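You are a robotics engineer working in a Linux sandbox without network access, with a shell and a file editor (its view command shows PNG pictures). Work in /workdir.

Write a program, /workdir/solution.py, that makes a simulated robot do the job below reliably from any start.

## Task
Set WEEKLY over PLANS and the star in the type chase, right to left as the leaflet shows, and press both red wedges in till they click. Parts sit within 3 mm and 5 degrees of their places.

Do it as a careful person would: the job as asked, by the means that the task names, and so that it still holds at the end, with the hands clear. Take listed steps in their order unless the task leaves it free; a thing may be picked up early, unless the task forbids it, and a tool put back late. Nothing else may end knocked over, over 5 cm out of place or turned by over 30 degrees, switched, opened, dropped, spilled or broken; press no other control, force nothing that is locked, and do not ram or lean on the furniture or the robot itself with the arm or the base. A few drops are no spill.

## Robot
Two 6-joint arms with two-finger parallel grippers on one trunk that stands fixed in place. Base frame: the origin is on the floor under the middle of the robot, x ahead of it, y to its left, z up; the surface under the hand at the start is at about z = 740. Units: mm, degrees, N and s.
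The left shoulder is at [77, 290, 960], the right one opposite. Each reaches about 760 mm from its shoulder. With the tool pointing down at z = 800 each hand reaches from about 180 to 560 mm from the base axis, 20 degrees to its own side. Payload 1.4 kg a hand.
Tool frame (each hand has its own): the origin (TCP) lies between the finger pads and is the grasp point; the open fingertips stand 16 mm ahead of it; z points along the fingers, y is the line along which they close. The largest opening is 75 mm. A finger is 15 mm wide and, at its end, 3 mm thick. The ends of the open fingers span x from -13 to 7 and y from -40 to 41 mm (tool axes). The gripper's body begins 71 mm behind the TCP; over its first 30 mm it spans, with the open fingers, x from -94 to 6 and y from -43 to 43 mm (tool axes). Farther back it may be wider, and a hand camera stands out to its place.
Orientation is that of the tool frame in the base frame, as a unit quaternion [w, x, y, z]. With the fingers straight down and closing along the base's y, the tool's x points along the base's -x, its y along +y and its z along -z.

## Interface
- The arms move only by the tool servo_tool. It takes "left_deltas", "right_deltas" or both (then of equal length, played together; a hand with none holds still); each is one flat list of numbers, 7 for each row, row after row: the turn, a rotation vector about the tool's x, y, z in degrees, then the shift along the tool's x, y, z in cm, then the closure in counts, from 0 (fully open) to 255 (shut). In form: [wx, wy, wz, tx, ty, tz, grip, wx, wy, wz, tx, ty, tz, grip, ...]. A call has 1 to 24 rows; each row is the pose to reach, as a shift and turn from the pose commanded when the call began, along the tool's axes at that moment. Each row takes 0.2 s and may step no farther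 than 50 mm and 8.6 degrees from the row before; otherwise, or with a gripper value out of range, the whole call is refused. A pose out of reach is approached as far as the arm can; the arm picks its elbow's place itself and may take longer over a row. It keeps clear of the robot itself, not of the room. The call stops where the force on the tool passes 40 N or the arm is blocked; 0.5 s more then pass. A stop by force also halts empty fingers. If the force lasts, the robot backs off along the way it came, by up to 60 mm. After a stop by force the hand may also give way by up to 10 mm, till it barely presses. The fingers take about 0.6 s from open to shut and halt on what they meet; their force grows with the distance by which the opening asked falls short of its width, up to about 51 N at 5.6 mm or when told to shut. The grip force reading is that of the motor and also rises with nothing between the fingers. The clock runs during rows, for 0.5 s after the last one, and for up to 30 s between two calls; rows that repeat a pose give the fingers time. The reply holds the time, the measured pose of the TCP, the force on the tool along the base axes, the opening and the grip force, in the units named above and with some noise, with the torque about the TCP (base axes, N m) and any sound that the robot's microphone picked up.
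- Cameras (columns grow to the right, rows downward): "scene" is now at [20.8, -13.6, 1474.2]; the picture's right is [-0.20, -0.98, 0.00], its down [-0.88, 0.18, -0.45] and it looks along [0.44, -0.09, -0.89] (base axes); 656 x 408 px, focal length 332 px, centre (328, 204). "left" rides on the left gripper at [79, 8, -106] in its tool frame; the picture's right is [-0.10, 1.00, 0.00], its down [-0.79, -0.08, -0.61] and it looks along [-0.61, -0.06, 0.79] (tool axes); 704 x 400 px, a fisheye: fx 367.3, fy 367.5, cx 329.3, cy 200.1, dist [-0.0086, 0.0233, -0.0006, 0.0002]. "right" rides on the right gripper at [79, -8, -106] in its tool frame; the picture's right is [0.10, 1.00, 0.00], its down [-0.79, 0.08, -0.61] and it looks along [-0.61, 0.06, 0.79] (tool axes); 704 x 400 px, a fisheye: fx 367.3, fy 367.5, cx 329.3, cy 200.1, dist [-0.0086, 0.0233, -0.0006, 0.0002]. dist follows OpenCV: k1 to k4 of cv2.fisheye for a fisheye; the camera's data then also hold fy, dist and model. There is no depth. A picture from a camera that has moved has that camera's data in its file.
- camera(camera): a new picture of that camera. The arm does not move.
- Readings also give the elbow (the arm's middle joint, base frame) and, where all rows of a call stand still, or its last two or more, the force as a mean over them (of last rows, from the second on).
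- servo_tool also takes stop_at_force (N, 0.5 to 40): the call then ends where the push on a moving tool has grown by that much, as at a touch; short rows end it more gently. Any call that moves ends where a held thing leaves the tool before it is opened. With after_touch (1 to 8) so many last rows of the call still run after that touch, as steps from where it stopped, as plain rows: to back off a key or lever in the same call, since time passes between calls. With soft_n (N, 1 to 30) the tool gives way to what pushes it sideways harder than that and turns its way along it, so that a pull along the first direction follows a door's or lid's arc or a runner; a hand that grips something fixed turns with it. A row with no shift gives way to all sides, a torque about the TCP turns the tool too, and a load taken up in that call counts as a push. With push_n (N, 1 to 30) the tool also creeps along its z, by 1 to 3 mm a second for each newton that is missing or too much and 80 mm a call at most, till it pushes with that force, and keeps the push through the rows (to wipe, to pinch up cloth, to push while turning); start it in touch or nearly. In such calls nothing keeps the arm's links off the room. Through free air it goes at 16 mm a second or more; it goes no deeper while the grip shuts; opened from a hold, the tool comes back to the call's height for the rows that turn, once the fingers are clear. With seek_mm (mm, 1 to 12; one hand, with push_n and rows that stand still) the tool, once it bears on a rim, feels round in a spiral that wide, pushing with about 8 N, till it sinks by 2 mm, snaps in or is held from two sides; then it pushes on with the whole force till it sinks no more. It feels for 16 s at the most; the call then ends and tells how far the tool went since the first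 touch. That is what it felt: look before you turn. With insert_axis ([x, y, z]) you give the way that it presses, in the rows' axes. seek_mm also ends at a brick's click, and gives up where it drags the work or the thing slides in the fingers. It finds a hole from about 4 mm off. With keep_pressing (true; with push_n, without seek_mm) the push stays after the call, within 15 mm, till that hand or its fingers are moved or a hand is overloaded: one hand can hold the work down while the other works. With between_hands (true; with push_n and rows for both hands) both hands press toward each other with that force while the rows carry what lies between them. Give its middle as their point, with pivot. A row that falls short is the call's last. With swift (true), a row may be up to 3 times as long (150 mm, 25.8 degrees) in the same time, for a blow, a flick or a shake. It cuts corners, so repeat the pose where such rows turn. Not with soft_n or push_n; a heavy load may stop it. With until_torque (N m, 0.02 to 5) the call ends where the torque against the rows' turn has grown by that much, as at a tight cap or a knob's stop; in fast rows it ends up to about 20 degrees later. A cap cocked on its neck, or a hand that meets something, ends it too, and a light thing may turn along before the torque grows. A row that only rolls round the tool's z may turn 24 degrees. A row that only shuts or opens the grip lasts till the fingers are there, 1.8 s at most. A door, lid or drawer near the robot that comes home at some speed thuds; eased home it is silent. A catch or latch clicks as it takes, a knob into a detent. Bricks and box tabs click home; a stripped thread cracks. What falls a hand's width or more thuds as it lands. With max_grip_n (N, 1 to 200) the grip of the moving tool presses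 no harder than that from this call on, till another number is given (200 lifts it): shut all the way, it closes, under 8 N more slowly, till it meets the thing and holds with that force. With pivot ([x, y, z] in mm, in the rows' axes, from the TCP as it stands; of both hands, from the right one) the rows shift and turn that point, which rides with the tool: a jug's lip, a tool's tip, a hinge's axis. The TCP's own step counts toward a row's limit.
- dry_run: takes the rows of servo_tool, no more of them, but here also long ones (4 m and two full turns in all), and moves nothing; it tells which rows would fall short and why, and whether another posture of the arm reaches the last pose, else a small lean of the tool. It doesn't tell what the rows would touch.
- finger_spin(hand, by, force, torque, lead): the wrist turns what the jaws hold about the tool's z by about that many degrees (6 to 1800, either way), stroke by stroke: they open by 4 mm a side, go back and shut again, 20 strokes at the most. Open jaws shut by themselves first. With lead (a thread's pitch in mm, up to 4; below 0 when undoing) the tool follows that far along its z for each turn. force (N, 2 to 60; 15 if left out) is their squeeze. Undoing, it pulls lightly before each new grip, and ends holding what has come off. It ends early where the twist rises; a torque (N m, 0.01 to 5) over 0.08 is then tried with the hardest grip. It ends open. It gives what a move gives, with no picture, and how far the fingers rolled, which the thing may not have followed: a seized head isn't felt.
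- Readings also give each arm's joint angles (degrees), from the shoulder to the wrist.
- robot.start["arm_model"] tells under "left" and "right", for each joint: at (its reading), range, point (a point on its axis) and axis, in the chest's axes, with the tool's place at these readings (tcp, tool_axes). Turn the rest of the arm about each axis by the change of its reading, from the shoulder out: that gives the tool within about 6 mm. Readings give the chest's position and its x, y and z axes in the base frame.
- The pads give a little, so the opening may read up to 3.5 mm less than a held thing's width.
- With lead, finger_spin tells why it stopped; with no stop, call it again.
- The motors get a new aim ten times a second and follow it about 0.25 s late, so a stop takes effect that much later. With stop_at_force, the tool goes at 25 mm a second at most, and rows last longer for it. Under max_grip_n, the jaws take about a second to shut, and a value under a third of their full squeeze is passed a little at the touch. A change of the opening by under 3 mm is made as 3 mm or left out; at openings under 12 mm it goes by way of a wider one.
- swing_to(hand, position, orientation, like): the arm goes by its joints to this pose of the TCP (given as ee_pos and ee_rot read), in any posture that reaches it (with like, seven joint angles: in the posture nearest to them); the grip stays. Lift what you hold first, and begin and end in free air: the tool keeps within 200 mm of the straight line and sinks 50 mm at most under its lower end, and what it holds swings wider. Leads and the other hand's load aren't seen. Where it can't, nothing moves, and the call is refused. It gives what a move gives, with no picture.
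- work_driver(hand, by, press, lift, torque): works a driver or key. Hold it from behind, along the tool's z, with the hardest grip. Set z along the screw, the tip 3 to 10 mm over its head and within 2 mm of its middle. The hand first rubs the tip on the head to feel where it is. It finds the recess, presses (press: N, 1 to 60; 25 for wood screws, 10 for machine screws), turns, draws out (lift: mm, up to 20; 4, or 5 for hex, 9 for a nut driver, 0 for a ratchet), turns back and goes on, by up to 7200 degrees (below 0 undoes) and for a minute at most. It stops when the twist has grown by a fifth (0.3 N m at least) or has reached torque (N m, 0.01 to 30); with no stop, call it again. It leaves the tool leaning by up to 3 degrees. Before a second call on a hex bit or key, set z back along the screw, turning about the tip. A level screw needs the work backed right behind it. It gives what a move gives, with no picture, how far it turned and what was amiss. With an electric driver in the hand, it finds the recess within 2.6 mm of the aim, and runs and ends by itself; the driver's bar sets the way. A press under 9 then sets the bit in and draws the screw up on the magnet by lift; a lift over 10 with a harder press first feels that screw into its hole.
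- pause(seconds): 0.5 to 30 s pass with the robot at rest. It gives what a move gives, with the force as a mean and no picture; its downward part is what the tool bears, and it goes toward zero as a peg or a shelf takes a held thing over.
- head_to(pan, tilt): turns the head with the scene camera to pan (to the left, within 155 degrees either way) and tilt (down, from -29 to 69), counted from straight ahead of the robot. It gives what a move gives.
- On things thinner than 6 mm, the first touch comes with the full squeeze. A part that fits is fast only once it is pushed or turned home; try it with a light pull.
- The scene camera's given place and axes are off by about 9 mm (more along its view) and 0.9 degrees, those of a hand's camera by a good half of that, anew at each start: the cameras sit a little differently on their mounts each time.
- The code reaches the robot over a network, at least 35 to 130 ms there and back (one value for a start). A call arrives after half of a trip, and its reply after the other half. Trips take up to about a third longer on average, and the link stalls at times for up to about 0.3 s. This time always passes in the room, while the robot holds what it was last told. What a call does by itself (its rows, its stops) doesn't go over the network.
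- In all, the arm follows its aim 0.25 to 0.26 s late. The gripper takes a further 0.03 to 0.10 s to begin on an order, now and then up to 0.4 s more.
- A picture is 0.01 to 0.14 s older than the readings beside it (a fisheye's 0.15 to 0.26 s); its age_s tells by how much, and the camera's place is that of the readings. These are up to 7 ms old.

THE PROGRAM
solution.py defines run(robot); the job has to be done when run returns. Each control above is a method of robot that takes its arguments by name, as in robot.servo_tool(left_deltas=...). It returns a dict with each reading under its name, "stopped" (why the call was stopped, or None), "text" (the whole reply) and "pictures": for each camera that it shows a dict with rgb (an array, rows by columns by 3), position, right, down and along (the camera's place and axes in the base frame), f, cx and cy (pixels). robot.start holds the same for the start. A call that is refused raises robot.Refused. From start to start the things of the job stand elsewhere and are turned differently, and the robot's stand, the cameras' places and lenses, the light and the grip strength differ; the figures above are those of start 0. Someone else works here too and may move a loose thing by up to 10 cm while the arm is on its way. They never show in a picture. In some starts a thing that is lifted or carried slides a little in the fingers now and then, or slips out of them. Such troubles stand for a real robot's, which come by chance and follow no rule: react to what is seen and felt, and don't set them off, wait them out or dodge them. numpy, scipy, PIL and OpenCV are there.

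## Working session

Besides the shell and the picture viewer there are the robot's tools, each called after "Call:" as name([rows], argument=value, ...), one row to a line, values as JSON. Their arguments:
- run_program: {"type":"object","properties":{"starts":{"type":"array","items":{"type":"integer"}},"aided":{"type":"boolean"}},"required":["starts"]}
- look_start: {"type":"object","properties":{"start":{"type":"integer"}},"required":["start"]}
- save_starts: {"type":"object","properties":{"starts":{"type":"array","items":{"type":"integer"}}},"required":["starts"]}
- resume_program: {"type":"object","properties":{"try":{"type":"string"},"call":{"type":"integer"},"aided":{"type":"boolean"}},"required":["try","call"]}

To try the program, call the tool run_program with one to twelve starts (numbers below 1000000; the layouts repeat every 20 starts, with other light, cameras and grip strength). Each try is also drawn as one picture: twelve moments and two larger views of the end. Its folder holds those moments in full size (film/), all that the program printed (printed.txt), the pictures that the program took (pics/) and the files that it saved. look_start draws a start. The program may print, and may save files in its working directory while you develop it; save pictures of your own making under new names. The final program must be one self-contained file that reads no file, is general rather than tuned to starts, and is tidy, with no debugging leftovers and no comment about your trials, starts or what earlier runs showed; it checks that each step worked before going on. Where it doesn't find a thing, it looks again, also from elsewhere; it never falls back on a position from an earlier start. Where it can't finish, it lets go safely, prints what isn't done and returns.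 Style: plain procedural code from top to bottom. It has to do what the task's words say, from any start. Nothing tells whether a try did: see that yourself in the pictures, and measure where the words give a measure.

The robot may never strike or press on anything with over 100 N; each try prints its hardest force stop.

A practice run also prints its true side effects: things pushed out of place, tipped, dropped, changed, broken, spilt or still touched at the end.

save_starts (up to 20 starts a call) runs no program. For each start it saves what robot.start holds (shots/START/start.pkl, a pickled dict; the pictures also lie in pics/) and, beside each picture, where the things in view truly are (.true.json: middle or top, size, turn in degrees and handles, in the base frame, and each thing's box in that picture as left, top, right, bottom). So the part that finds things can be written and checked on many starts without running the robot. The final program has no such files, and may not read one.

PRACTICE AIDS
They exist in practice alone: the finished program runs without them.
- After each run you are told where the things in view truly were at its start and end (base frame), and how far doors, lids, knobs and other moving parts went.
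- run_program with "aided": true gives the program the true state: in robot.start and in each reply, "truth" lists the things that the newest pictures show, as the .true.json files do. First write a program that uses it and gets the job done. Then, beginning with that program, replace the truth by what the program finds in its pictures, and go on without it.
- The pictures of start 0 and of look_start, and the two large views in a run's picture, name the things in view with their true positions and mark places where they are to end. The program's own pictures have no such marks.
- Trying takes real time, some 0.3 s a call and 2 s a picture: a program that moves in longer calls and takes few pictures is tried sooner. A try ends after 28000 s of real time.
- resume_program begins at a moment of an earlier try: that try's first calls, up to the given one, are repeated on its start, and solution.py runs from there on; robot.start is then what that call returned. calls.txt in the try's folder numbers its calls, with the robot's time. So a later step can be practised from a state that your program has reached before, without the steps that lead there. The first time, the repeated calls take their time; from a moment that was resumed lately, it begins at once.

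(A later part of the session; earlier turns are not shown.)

Call:
run_program(starts=[1], aided=true)

```text
start 1: the program crashed; ended at 4 s after 4 calls; force stops 0; side effects: none; picture: runs/003_start1/film.png
truly, at the start (base frame, mm): type chase middle [389.0, -29.0, 750.0], turned -55.0 degrees; letter w type block middle [331.0, 335.0, 758.0], turned -27.0 degrees; letter e type block middle [445.0, -384.0, 758.0], turned 150.0 degrees; letter e type block middle [434.0, 385.0, 758.0], turned 119.0 degrees; letter k type block middle [310.0, -370.0, 758.0], turned -78.0 degrees; letter l type block middle [237.0, -214.0, 758.0], turned 97.0 degrees; letter y type block middle [333.0, 174.0, 758.0], turned 97.0 degrees; letter p type block middle [398.0, 340.0, 758.0], turned 21.0 degrees; letter l type block middle [309.0, -317.0, 758.0], turned 8.0 degrees; letter a type block middle [354.0, -344.0, 758.0], turned 121.0 degrees; letter n type block middle [357.0, 245.0, 758.0], turned -25.0 degrees; letter s type block middle [393.0, -275.0, 758.0], turned 40.0 degrees; star type block middle [353.0, 383.0, 758.0], turned -36.0 degrees; locking wedge middle [266.0, 233.0, 756.0], turned 163.0 degrees; locking wedge middle [221.0, 206.0, 756.0], turned 141.0 degrees; letter r type block middle [267.0, -367.0, 758.0], turned -86.0 degrees
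truly, at the end (base frame, mm): type chase middle [389.0, -29.0, 750.0], turned -55.0 degrees; letter w type block middle [331.0, 335.0, 758.0], turned -27.0 degrees; letter e type block middle [445.0, -384.0, 758.0], turned 150.0 degrees; letter e type block middle [434.0, 385.0, 758.0], turned 119.0 degrees; letter k type block middle [310.0, -370.0, 758.0], turned -78.0 degrees; letter l type block middle [237.0, -214.0, 758.0], turned 97.0 degrees; letter y type block middle [333.0, 174.0, 758.0], turned 97.0 degrees; letter p type block middle [398.0, 340.0, 758.0], turned 21.0 degrees; letter l type block middle [309.0, -317.0, 758.0], turned 8.0 degrees; letter a type block middle [354.0, -344.0, 758.0], turned 121.0 degrees; letter n type block middle [357.0, 245.0, 758.0], turned -25.0 degrees; letter s type block middle [393.0, -275.0, 758.0], turned 40.0 degrees; star type block middle [353.0, 383.0, 758.0], turned -36.0 degrees; locking wedge middle [266.0, 233.0, 756.0], turned 163.0 degrees; locking wedge middle [221.0, 206.0, 756.0], turned 141.0 degrees; letter m type block middle [345.0, -223.0, 758.0], turned -91.0 degrees
nger_force', 'left_joint angles', 'left_elbow', 'right_ee_pos', 'right_ee_rot', 'right_ft_force', 'right_moment', 'right_width', 'right_finger_force', 'right_joint angles', 'right_elbow', 'chest position', 'chest axes', 'head pan, tilt', 'truth', 'pictures', 'arm_model'])
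right t 1.2 err [-9.  -1.7  1.9] [-0.2  0.9  2.1] None [-4.5, 0.9, -0.6] [0.1, 8.4, 0.0, 102.1, 70.4, 90.2, -2.0]
time_s: 1.2
left_ee_pos: [316.3, 239.6, 979.5]
left_ee_rot: [0.002, 0.004, 1.0, 0.005]
left_ft_force: [-0.1, 0.3, -0.7]
left_moment: [0.01, 0.0, 0.0]
left_width: 75.0
left_finger_force: 0.1
left_joint angles: [11.8, 7.3, 0.0, 96.8, 75.7, 90.7, 11.3]
left_elbow: [112.8, 288.8, 1222.2]
right_ee_pos: [321.0, -301.7, 951.9]
right_ee_rot: [-0.008, -0.018, 1.0, -0.002]
right_ft_force: [-4.5, 0.9, -0.6]
right_moment: [-0.08, 0.08, 0.07]
right_width: 75.0
right_finger_force: 0.0
right_joint angles: [0.1, 8.4, 0.0, 102.1, 70.4, 90.2, -2.0]
right_elbow: [119.0, -299.9, 1220.8]
right joints allow a turn about the tool's z of: [120.0, -120.0]
chest position: [-0.1, -0.1, 959.9]
chest axes: [[1.0, 0.0, 0.0], [0.0, 1.0, 0.0], [0.0, 0.0, 1.0]]
head pan, tilt: [4.4, 66.0] dict_keys(['stopped', 'text', 'time_s', 'left_ee_pos', 'left_ee_rot', 'left_ft_force', 'left_moment', 'left_width', 'left_finger_force', 'left_joint angles', 'left_elbow', 'right_ee_pos', 'right_ee_rot', 'right_ft_force', 'right_moment', 'right_width', 'right_finger_force', 'right_joint angles', 'right_elbow', "right joints allow a turn about the tool's z of", 'chest position', 'chest axes', 'head pan, tilt', 'truth', 'pictures']) dict_keys([])
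right t 3.4 err [27.1  2.3 -0.5] [ 2.3 -2.8 -0.7] None [-4.9, -3.4, -2.6] [32.9, 54.2, 0.0, 45.7, 76.5, 89.6, 33.6]
right t 4.1 err [ -3.3  -1.9 -15.3] [-1.9  3.1 -0.7] None [6.1, 4.0, -0.3] [34.5, 55.1, 0.0, 48.4, 80.2, 89.9, 35.2]
taken
Traceback (most recent call last):
  File "solution.py", line 42, in run
    move('right',c+[20,0,70],down(0),it=2); shot('right')
    ~~~~^^^^^^^^^^^^^^^^^^^^^^^^^^^^^^^^^^
  File "solution.py", line 27, in move
    p,R=pose(h)
        ~~~~^^^
  File "solution.py", line 12, in pose
    def pose(h): return np.array(S.last[h+'_ee_pos']), qR(S.last[h+'_ee_rot'])
                                 ~~~~~~^^^^^^^^^^^^^
KeyError: 'right_ee_pos'
```

Call:
run_program(starts=[1], aided=true)

```text
start 1: the program ran to its end; ended at 50 s after 43 calls; force stops 0; side effects: none; picture: runs/004_start1/film.png
truly, at the start (base frame, mm): type chase middle [389.0, -29.0, 750.0], turned -55.0 degrees; letter w type block middle [331.0, 335.0, 758.0], turned -27.0 degrees; letter e type block middle [445.0, -384.0, 758.0], turned 150.0 degrees; letter e type block middle [434.0, 385.0, 758.0], turned 119.0 degrees; letter k type block middle [310.0, -370.0, 758.0], turned -78.0 degrees; letter l type block middle [237.0, -214.0, 758.0], turned 97.0 degrees; letter y type block middle [333.0, 174.0, 758.0], turned 97.0 degrees; letter p type block middle [398.0, 340.0, 758.0], turned 21.0 degrees; letter l type block middle [309.0, -317.0, 758.0], turned 8.0 degrees; letter a type block middle [354.0, -344.0, 758.0], turned 121.0 degrees; letter n type block middle [357.0, 245.0, 758.0], turned -25.0 degrees; letter s type block middle [393.0, -275.0, 758.0], turned 40.0 degrees; star type block middle [353.0, 383.0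, 758.0], turned -36.0 degrees; locking wedge middle [266.0, 233.0, 756.0], turned 163.0 degrees; locking wedge middle [221.0, 206.0, 756.0], turned 141.0 degrees; letter r type block middle [267.0, -367.0, 758.0], turned -86.0 degrees
truly, at the end (base frame, mm): type chase middle [389.0, -29.0, 750.0], turned -55.0 degrees; letter w type block middle [331.0, 335.0, 758.0], turned -27.0 degrees; letter e type block middle [445.0, -384.0, 758.0], turned 150.0 degrees; letter e type block middle [434.0, 385.0, 758.0], turned 119.0 degrees; letter k type block middle [310.0, -370.0, 758.0], turned -78.0 degrees; letter l type block middle [237.0, -214.0, 758.0], turned 97.0 degrees; letter y type block middle [333.0, 174.0, 758.0], turned 97.0 degrees; letter p type block middle [398.0, 340.0, 758.0], turned 21.0 degrees; letter l type block middle [309.0, -317.0, 758.0], turned 8.0 degrees; letter a type block middle [354.0, -344.0, 758.0], turned 121.0 degrees; letter n type block middle [357.0, 245.0, 758.0], turned -25.0 degrees; letter s type block middle [393.0, -275.0, 758.0], turned 40.0 degrees; star type block middle [353.0, 383.0, 758.0], turned -36.0 degrees; locking wedge middle [266.0, 233.0, 756.0], turned 163.0 degrees; locking wedge middle [221.0, 206.0, 756.0], turned 141.0 degrees; letter r type block middle [267.0, -367.0, 758.0], turned -86.0 degrees
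-cmd [-7.6  0.4 -9.4] [-0.7  1.7  2. ] None [3.7, 3.3, -1.3] [34.1, 44.0, 0.0, 86.7, 51.1, 89.6, 87.0] 75.0
right t 20.3 meas-cmd [-7.1  0.8 -9.4] [-0.7  1.8  1. ] None [3.2, 2.7, -0.8] [34.0, 44.0, 0.0, 86.7, 51.2, 89.6, 88.0] 75.0
right t 22.3 meas-cmd [4.1 1.8 5.7] [ 1.6 -1.4 -2.7] None [-5.1, -5.0, -1.4] [35.5, 44.0, 0.0, 62.8, 71.1, 89.6, 38.3] 75.0
right t 23.9 meas-cmd [-13.6  -9.6 -16. ] [-1.   5.  -0.6] None [3.8, 3.2, -0.6] [36.8, 40.2, 0.0, 89.1, 30.9, 105.7, 34.4] 75.0
right t 25.5 meas-cmd [ -2.5  -3.6 -12.8] [-0.2  1.9 -0.6] None [4.5, 3.5, -0.7] [36.9, 40.2, 0.0, 89.2, 27.9, 106.8, 34.2] 75.0
right t 27.0 meas-cmd [8.6 2.7 3. ] [ 0.7 -3.9  1. ] None [-5.0, -3.7, -0.8] [36.4, 44.0, 0.0, 63.0, 69.5, 91.8, 35.2] 75.0
right t 28.0 meas-cmd [-31.2  11.3  -5.5] [  2.2 -47.7  -1.5] None [-9.0, -5.6, -3.5] [33.9, 57.1, 0.0, 42.4, 81.1, 86.7, 34.4] 75.0
right t 29.6 meas-cmd [-29.3  13.5  -2.7] [  2.7 -48.2  -1.7] None [-7.3, -4.0, -2.8] [33.9, 57.1, 0.0, 41.6, 81.1, 86.3, 34.3] 75.0
right t 31.7 meas-cmd [-43.3  -4.6 -53.4] [ -1.5 -37.7   2.2] None [1.5, 3.1, -1.9] [51.1, 20.1, 0.0, 119.1, 15.5, 119.0, 42.1] 75.0
right t 33.9 meas-cmd [-50.3  -3.9 -87.4] [ -1.4 -44.3  -3.4] None [2.9, 0.1, 0.4] [0.6, -39.8, 0.0, 166.3, 9.4, 92.9, 2.9] 75.0
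left t 35.2 meas-cmd [-8.9  4.6  5.7] [ 1.1  2.3 -0.9] None [2.4, 0.0, 0.4] [15.1, 4.9, 0.0, 129.6, 48.0, 90.6, 14.2] 75.0
left t 36.8 meas-cmd [-1.   2.1  3.9] [ 0.6  0.2 -0.6] None [2.8, 0.4, 0.5] [15.1, 4.9, 0.0, 129.6, 45.9, 90.6, 14.5] 75.0
left t 38.5 meas-cmd [2.9 0.9 5.3] [ 0.4 -0.3  2.7] None [0.1, 1.1, 2.0] [21.2, 10.6, 0.0, 133.7, 35.5, 90.5, -16.1] 75.0
left t 40.1 meas-cmd [4.9 1.1 4.7] [ 0.2 -0.7  1.3] None [0.8, -0.3, 1.7] [21.2, 10.6, 0.0, 133.7, 35.1, 90.5, -17.5] 75.0
left t 43.1 meas-cmd [-2.4  1.2 -1.3] [ 0.6  1.2 -3. ] None [2.8, -0.5, -1.2] [8.6, 8.2, 0.0, 138.8, 34.2, 90.5, 55.5] 75.0
left t 44.7 meas-cmd [-0.6  0.3 -1.4] [ 0.6  0.8 -1.3] None [2.3, -0.9, -0.4] [8.6, 8.0, 0.0, 138.9, 33.9, 90.6, 57.2] 75.0
left t 45.9 meas-cmd [-1.1  0.2 -1.8] [ 0.7  0.9 -1.1] None [3.0, -0.7, -0.8] [8.6, 8.0, 0.0, 139.1, 33.9, 90.6, 57.5] 0.0
left t 47.5 meas-cmd [-1.   0.3 -1.8] [ 0.7  1.  -1.1] None [3.8, -0.3, -0.6] [8.6, 8.0, 0.0, 139.1, 33.9, 90.5, 57.5] 0.0
left t 48.5 meas-cmd [-1.   0.5 -1.8] [ 0.6  0.9 -1. ] None [3.4, -1.0, -0.9] [8.5, 8.0, 0.0, 139.1, 33.9, 90.5, 57.5] 37.0
left t 50.1 meas-cmd [-1.1  0.5 -1.8] [ 0.6  0.9 -1. ] None [2.4, -0.2, -1.0] [8.5, 8.0, 0.0, 139.2, 33.9, 90.5, 57.5] 37.0
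```

```bash
cd /workdir && ls runs/004_start1 runs/004_start1/pics | tr '\n' ' '; head -12 runs/004_start1/printed.txt; python3 -c "
import cv2,glob,numpy as np
f=sorted(glob.glob('runs/004_start1/pics/*right.png'))[1:]
ims=[cv2.resize(cv2.imread(x),None,fx=1.4,fy=1.4,interpolation=cv2.INTER_CUBIC) for x in f]
cv2.imwrite('v/a.png',np.vstack([np.hstack(ims[i*2:i*2+2]) for i in range(3)]))
f=sorted(glob.glob('runs/004_start1/pics/*left.png'))
ims=[cv2.resize(cv2.imread(x),None,fx=1.4,fy=1.4,interpolation=cv2.INTER_CUBIC) for x in f]
cv2.imwrite('v/b.png',np.vstack([np.hstack(ims[i*2:i*2+2]) for i in range(3)]))
"
```

```text
runs/004_start1: calls.txt film film.png log.pkl pics printed.txt solution.py  runs/004_start1/pics: 000_left.json 000_left.png 000_right.json 000_right.png 000_scene.json 000_scene.png 008_right.json 008_right.png 012_right.json 012_right.png 015_right.json 015_right.png 019_right.json 019_right.png 024_right.json 024_right.png 025_scene.json 025_scene.png 029_right.json 029_right.png 030_scene.json 030_scene.png 036_left.json 036_left.png 039_left.json 039_left.png 043_left.json 043_left.png 046_left.json 046_left.png 050_left.json 050_left.png right t 1.2 meas-cmd [-8.9 -1.8  1.9] [-0.2  0.9  1.8] None [-4.5, 0.9, -0.6] [0.1, 8.4, 0.0, 102.1, 70.4, 90.2, -1.8] 75.0
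right t 2.8 meas-cmd [-8.5  0.3  2.1] [-0.2  0.9  0.6] None [-3.9, 0.2, -0.9] [0.2, 8.4, 0.0, 102.1, 70.4, 90.2, -0.4] 75.0
right t 4.3 meas-cmd [-8.3  0.3  2.2] [-0.2  0.8  0.6] None [-3.8, -0.3, -1.3] [0.2, 8.4, 0.0, 102.0, 70.4, 90.2, -0.4] 75.0
right t 6.5 meas-cmd [6.8 3.5 0. ] [ 1.8 -1.7  1.1] None [-4.3, -2.6, -2.1] [34.4, 50.3, 0.0, 52.9, 74.5, 89.4, 33.3] 75.0
right t 8.1 meas-cmd [0.8 1.  1.9] [ 1.  -0.3  0.5] None [-5.3, -3.5, -1.8] [34.4, 50.4, 0.0, 52.4, 76.4, 89.4, 34.0] 75.0
right t 9.7 meas-cmd [0.9 1.1 1.9] [ 1.  -0.3  0.5] None [-5.2, -3.1, -1.1] [34.5, 50.4, 0.0, 52.3, 76.4, 89.4, 34.0] 75.0
dict_keys(['stopped', 'text', 'taken', 'truth', 'pictures'])
right t 10.8 meas-cmd [-1.5 -0.4 14.6] [0.6 0.3 0.5] None [-0.1, -0.3, 2.0] [34.5, 51.6, 0.0, 61.2, 67.1, 89.4, 34.0] 75.0
right t 12.4 meas-cmd [ 2.8  2.5 13.4] [ 1.1 -0.7  0.3] None [0.9, 0.0, 1.6] [34.5, 51.6, 0.0, 61.3, 65.9, 89.4, 34.0] 75.0
right t 14.0 meas-cmd [2.2 3.5 9.1] [ 0.6 -0.2 -2.4] None [1.7, 1.3, 0.8] [38.8, 52.1, 0.0, 67.2, 60.2, 89.6, 6.2] 75.0
right t 15.6 meas-cmd [3.4 3.3 8.8] [ 0.8 -0.3 -1. ] None [1.5, 1.3, 0.9] [38.9, 52.1, 0.0, 67.2, 59.9, 89.6, 4.8] 75.0
right t 18.7 meas-cmd [-7.6  0.4 -9.4] [-0.7  1.7  2. ] None [3.7, 3.3, -1.3] [34.1, 44.0, 0.0, 86.7, 51.1, 89.6, 87.0] 75.0
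```

View /workdir/v/a.png

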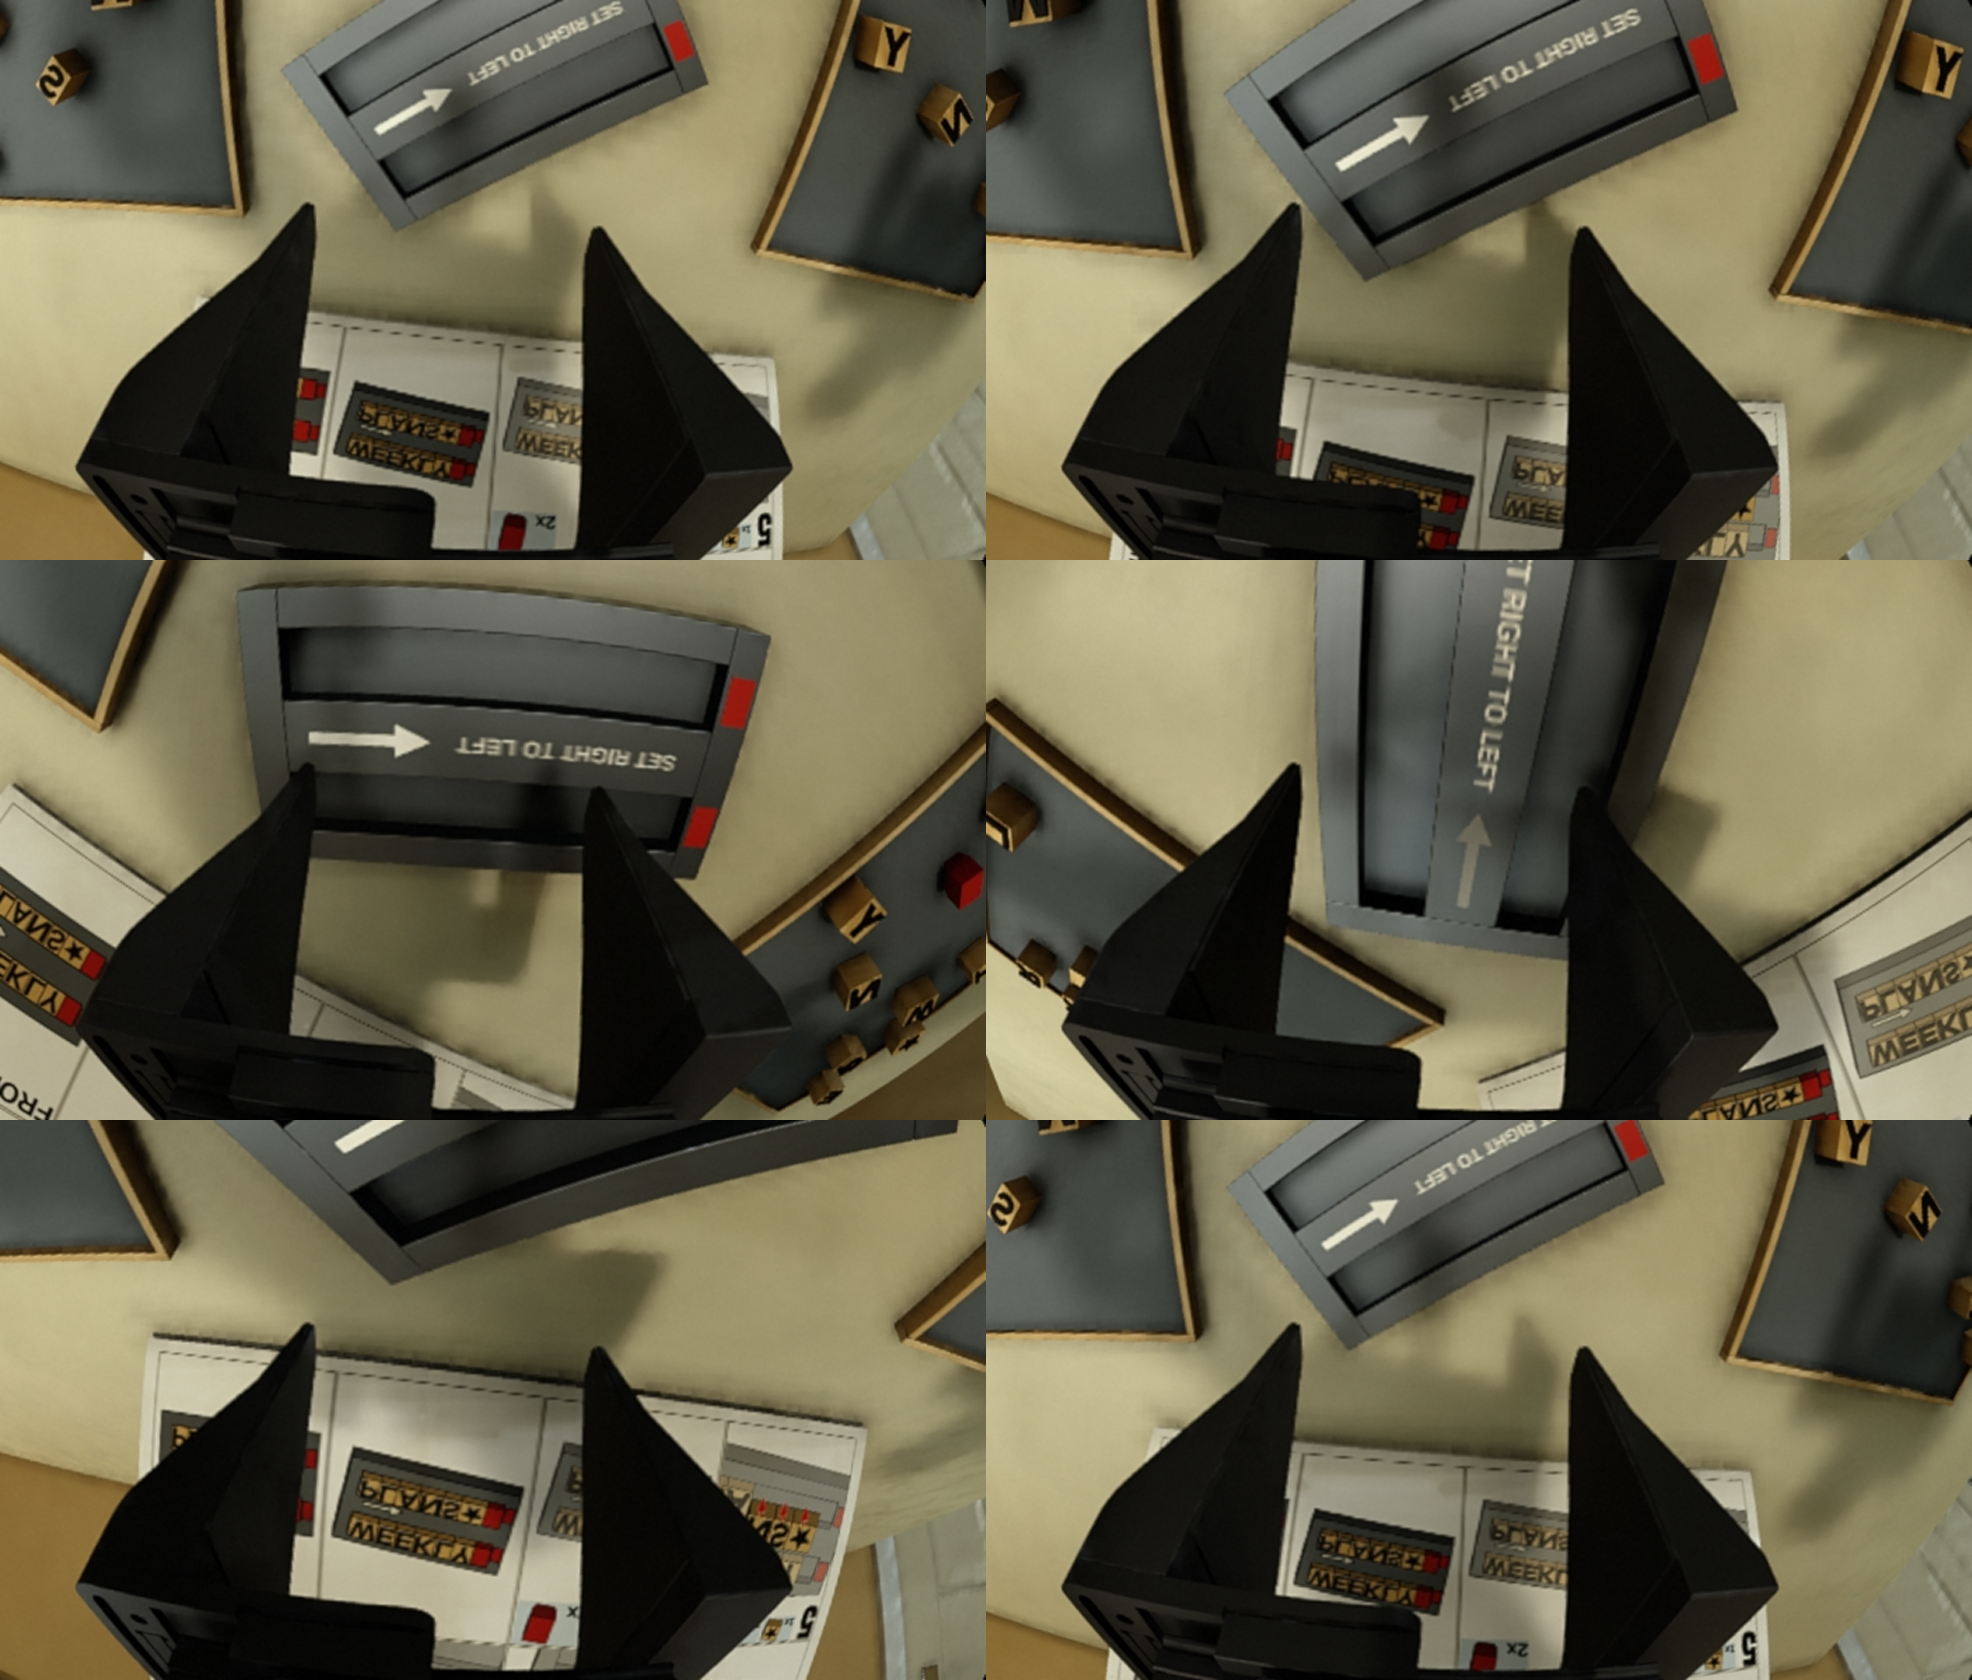

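View /workdir/v/b.png

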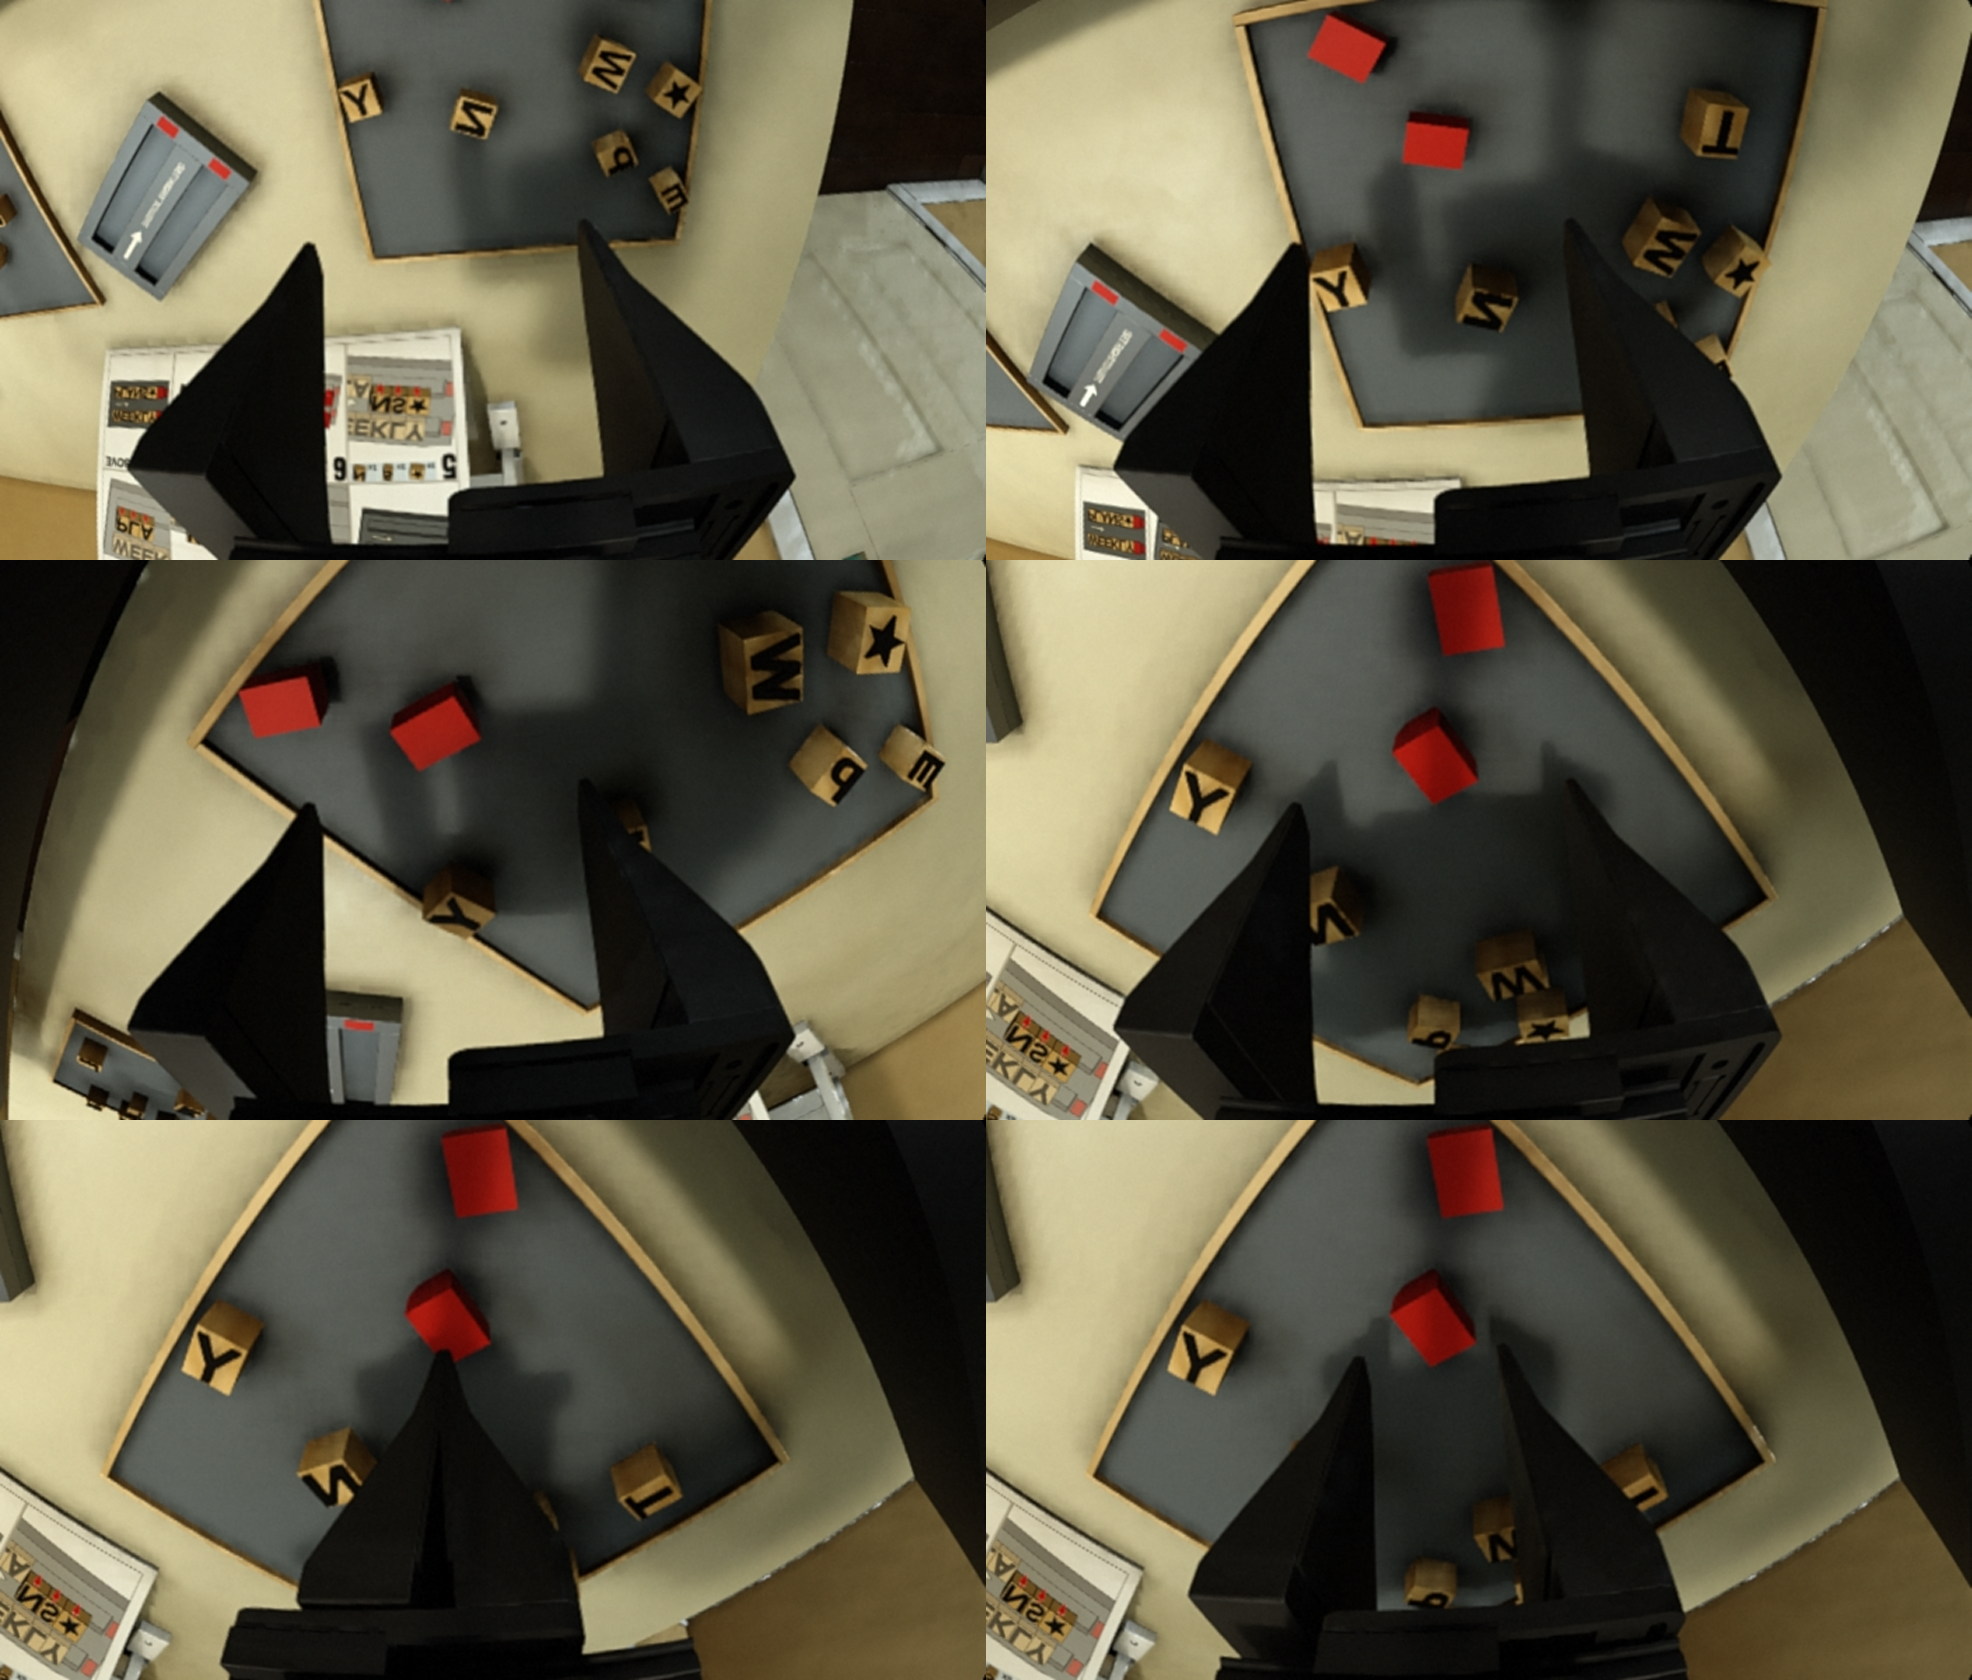

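View /workdir/runs/004_start1/film.png

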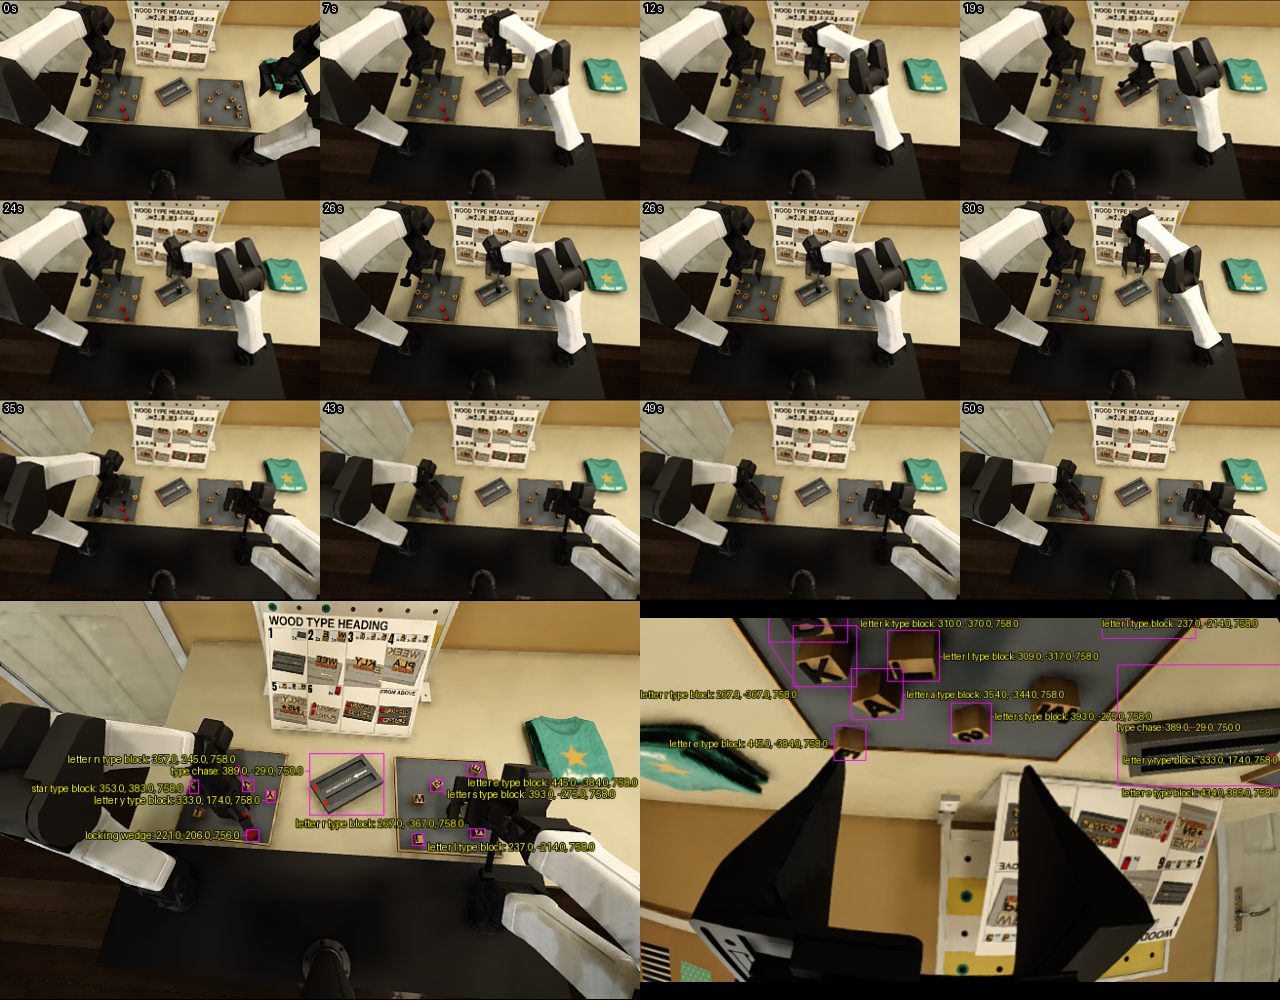

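```bash
cd /workdir && ls runs/004_start1/film; head -5 runs/004_start1/calls.txt | cut -c1-300; python3 -c "
import pickle,cv2,numpy as np
L=pickle.load(open('runs/004_start1/log.pkl','rb'))
for n,k,r in L:
    if n=='camera':
        print(k,[ (t['name'][:12],) for t in r['truth']][:20].__len__(), r['truth'][0]); break
a=cv2.imread('runs/004_start1/pics/024_right.png')[::-1,::-1]
b=cv2.imread('runs/004_start1/pics/019_right.png')[::-1,::-1]
cv2.imwrite('v/a.png',np.hstack([cv2.resize(a[0:200,280:500],None,fx=4,fy=4,interpolation=cv2.INTER_CUBIC),cv2.resize(b[0:200,0:150],None,fx=4,fy=4,interpolation=cv2.INTER_CUBIC)]))
"
```

```text
00_0s.png
01_7s.png
02_12s.png
03_19s.png
04_24s.png
05_26s.png
06_26s.png
07_30s.png
08_35s.png
09_43s.png
10_49s.png
11_50s.png
1 1.2 s servo_tool
2 2.8 s pause
3 4.3 s pause
4 6.5 s servo_tool
5 8.1 s pause
{'camera': 'right'} 16 {'name': 'type chase', 'centre': [389.0, -29.0, 750.0], 'size': [178.0, 104.0, 20.0], 'yaw': -55.0, 'tilt': 0, 'foot_top_z': [740.0, 760.0]}
```

View /workdir/v/a.png

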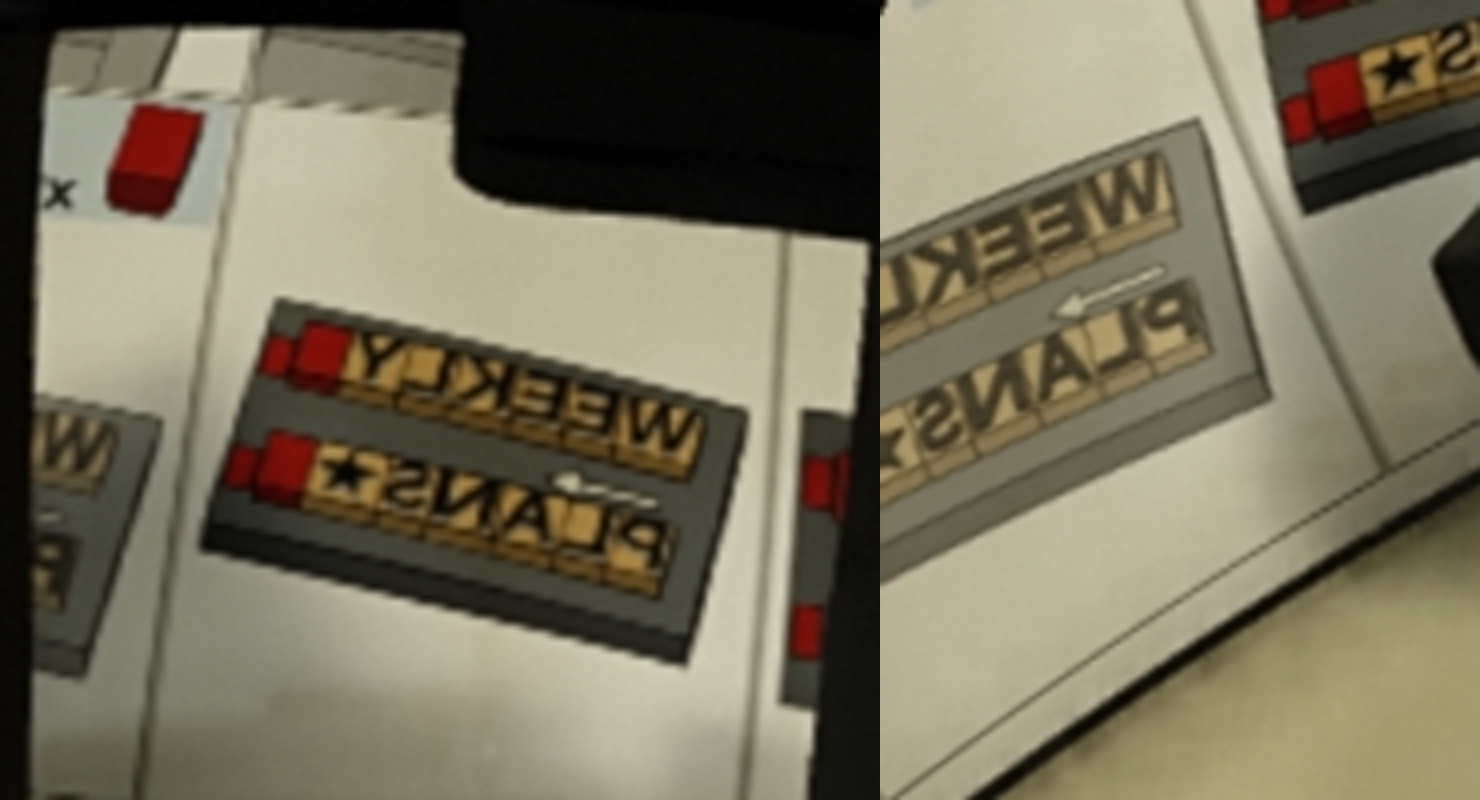

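```bash
cd /workdir && cat > dev/cam.py <<'EOF'
import numpy as np, cv2, pickle
from scipy.spatial.transform import Rotation as Rot
from scipy.optimize import least_squares
def qR(q): return Rot.from_quat([q[1],q[2],q[3],q[0]]).as_matrix()
def T(R,p):
    M=np.eye(4); M[:3,:3]=R; M[:3,3]=p; return M
def Tv(v): return T(Rot.from_rotvec(v[:3],degrees=True).as_matrix(),v[3:6])
def vT(M): return np.r_[Rot.from_matrix(M[:3,:3]).as_rotvec(degrees=True),M[:3,3]]
inv=np.linalg.inv
def ap(M,P): return np.asarray(P,float)@M[:3,:3].T+M[:3,3]
def camT(p): return T(Rot.from_matrix(np.c_[p['right'],p['down'],p['along']]).as_matrix(),p['position'])
def proj(p,Pc):
    x,y,z=Pc[...,0],Pc[...,1],Pc[...,2]
    if 'dist' not in p: return np.stack([p['f']*x/z+p['cx'],p['f']*y/z+p['cy']],-1)
    r=np.hypot(x,y)+1e-9; t=np.arctan2(r,z); k=p['dist']; t2=t*t
    s=t*(1+t2*(k[0]+t2*(k[1]+t2*(k[2]+t2*k[3]))))/r
    return np.stack([p['f']*x*s+p['cx'],p['fy']*y*s+p['cy']],-1)
def rect(p,Mco,x0,x1,y0,y1,z,s):
    xs=np.arange(x0,x1,1/s); ys=np.arange(y1,y0,-1/s)
    X,Y=np.meshgrid(xs,ys); uv=proj(p,ap(Mco,np.stack([X,Y,0*X+z],-1))).astype(np.float32)
    return cv2.remap(p['rgb'],uv[...,0],uv[...,1],cv2.INTER_CUBIC)
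def pics(path):
    L=pickle.load(open(path,'rb')); out=[]; last=None
    for n,k,r in L:
        if 'left_ee_pos' in r: last=r
        for c,p in r['pictures'].items(): out.append((c,p,last,r))
    return out
EOF
cat > dev/m1.py <<'EOF'
from cam import *
P=[x for x in pics('../runs/004_start1/log.pkl') if x[0]=='right']
print({k:v for k,v in P[3][1].items() if k!='rgb'})
c,p,last,r=P[3]
# outer corners (display px /1.4), chase frame: x toward arrow tail (right), y toward WEEKLY
uv=(np.array([[238,590-560],[770,636-560],[696,879-560]])+.5)/1.4-.5
X=np.array([[89,-52,0],[-89,-52,0],[-89,52,0]])
W=T(Rot.from_euler('z',-55,degrees=True).as_matrix(),[389,-29,760])
M0=inv(camT(p))@W
print(proj(p,ap(M0,X)),uv)
f=lambda v:np.r_[(proj(p,ap(M0@Tv(v),X))-uv).ravel(),v*0.01]
v=least_squares(f,np.zeros(6)).x; print(v,f(v))
im=rect(p,M0@Tv(v),-100,100,-60,60,0,8)
im=np.clip(255*(im/255.)**0.6,0,255).astype(np.uint8)
for x in range(-100,100,10): cv2.line(im,((x+100)*8,0),((x+100)*8,12),(255,0,0)); cv2.putText(im,str(x),((x+100)*8-8,26),0,.4,(255,0,0))
for y in range(-60,60,10): cv2.line(im,(0,(60-y)*8),(12,(60-y)*8),(255,0,0)); cv2.putText(im,str(y),(14,(60-y)*8+4),0,.4,(255,0,0))
cv2.imwrite('../v/a.png',im[:,:,::-1])
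EOF
cd dev && python3 m1.py
```

```text
{'position': array([329.1, -78.2, 918.6]), 'right': array([-0.6385,  0.7696,  0.009 ]), 'down': array([0.6063, 0.4957, 0.6218]), 'along': array([ 0.4741,  0.4025, -0.7831]), 'f': 367.3, 'cx': 329.3, 'cy': 200.1, 'fy': 367.5, 'dist': array([-0.0086,  0.0233, -0.0006,  0.0002]), 'model': 'fisheye', 'age_s': 0.255}
[[137.23093166  13.6087416 ]
 [523.39578882  43.82039907]
 [467.00908486 213.24573603]] [[169.85714286  21.28571429]
 [549.85714286  54.14285714]
 [497.         227.71428571]]
[  5.02884753   1.28784284   1.16034072 -16.27651348   2.99859501
   4.51231979] [ 0.00031956  0.00048882  0.00092786 -0.00160699 -0.00215263  0.00073546
  0.05028848  0.01287843  0.01160341 -0.16276513  0.02998595  0.0451232 ]
```

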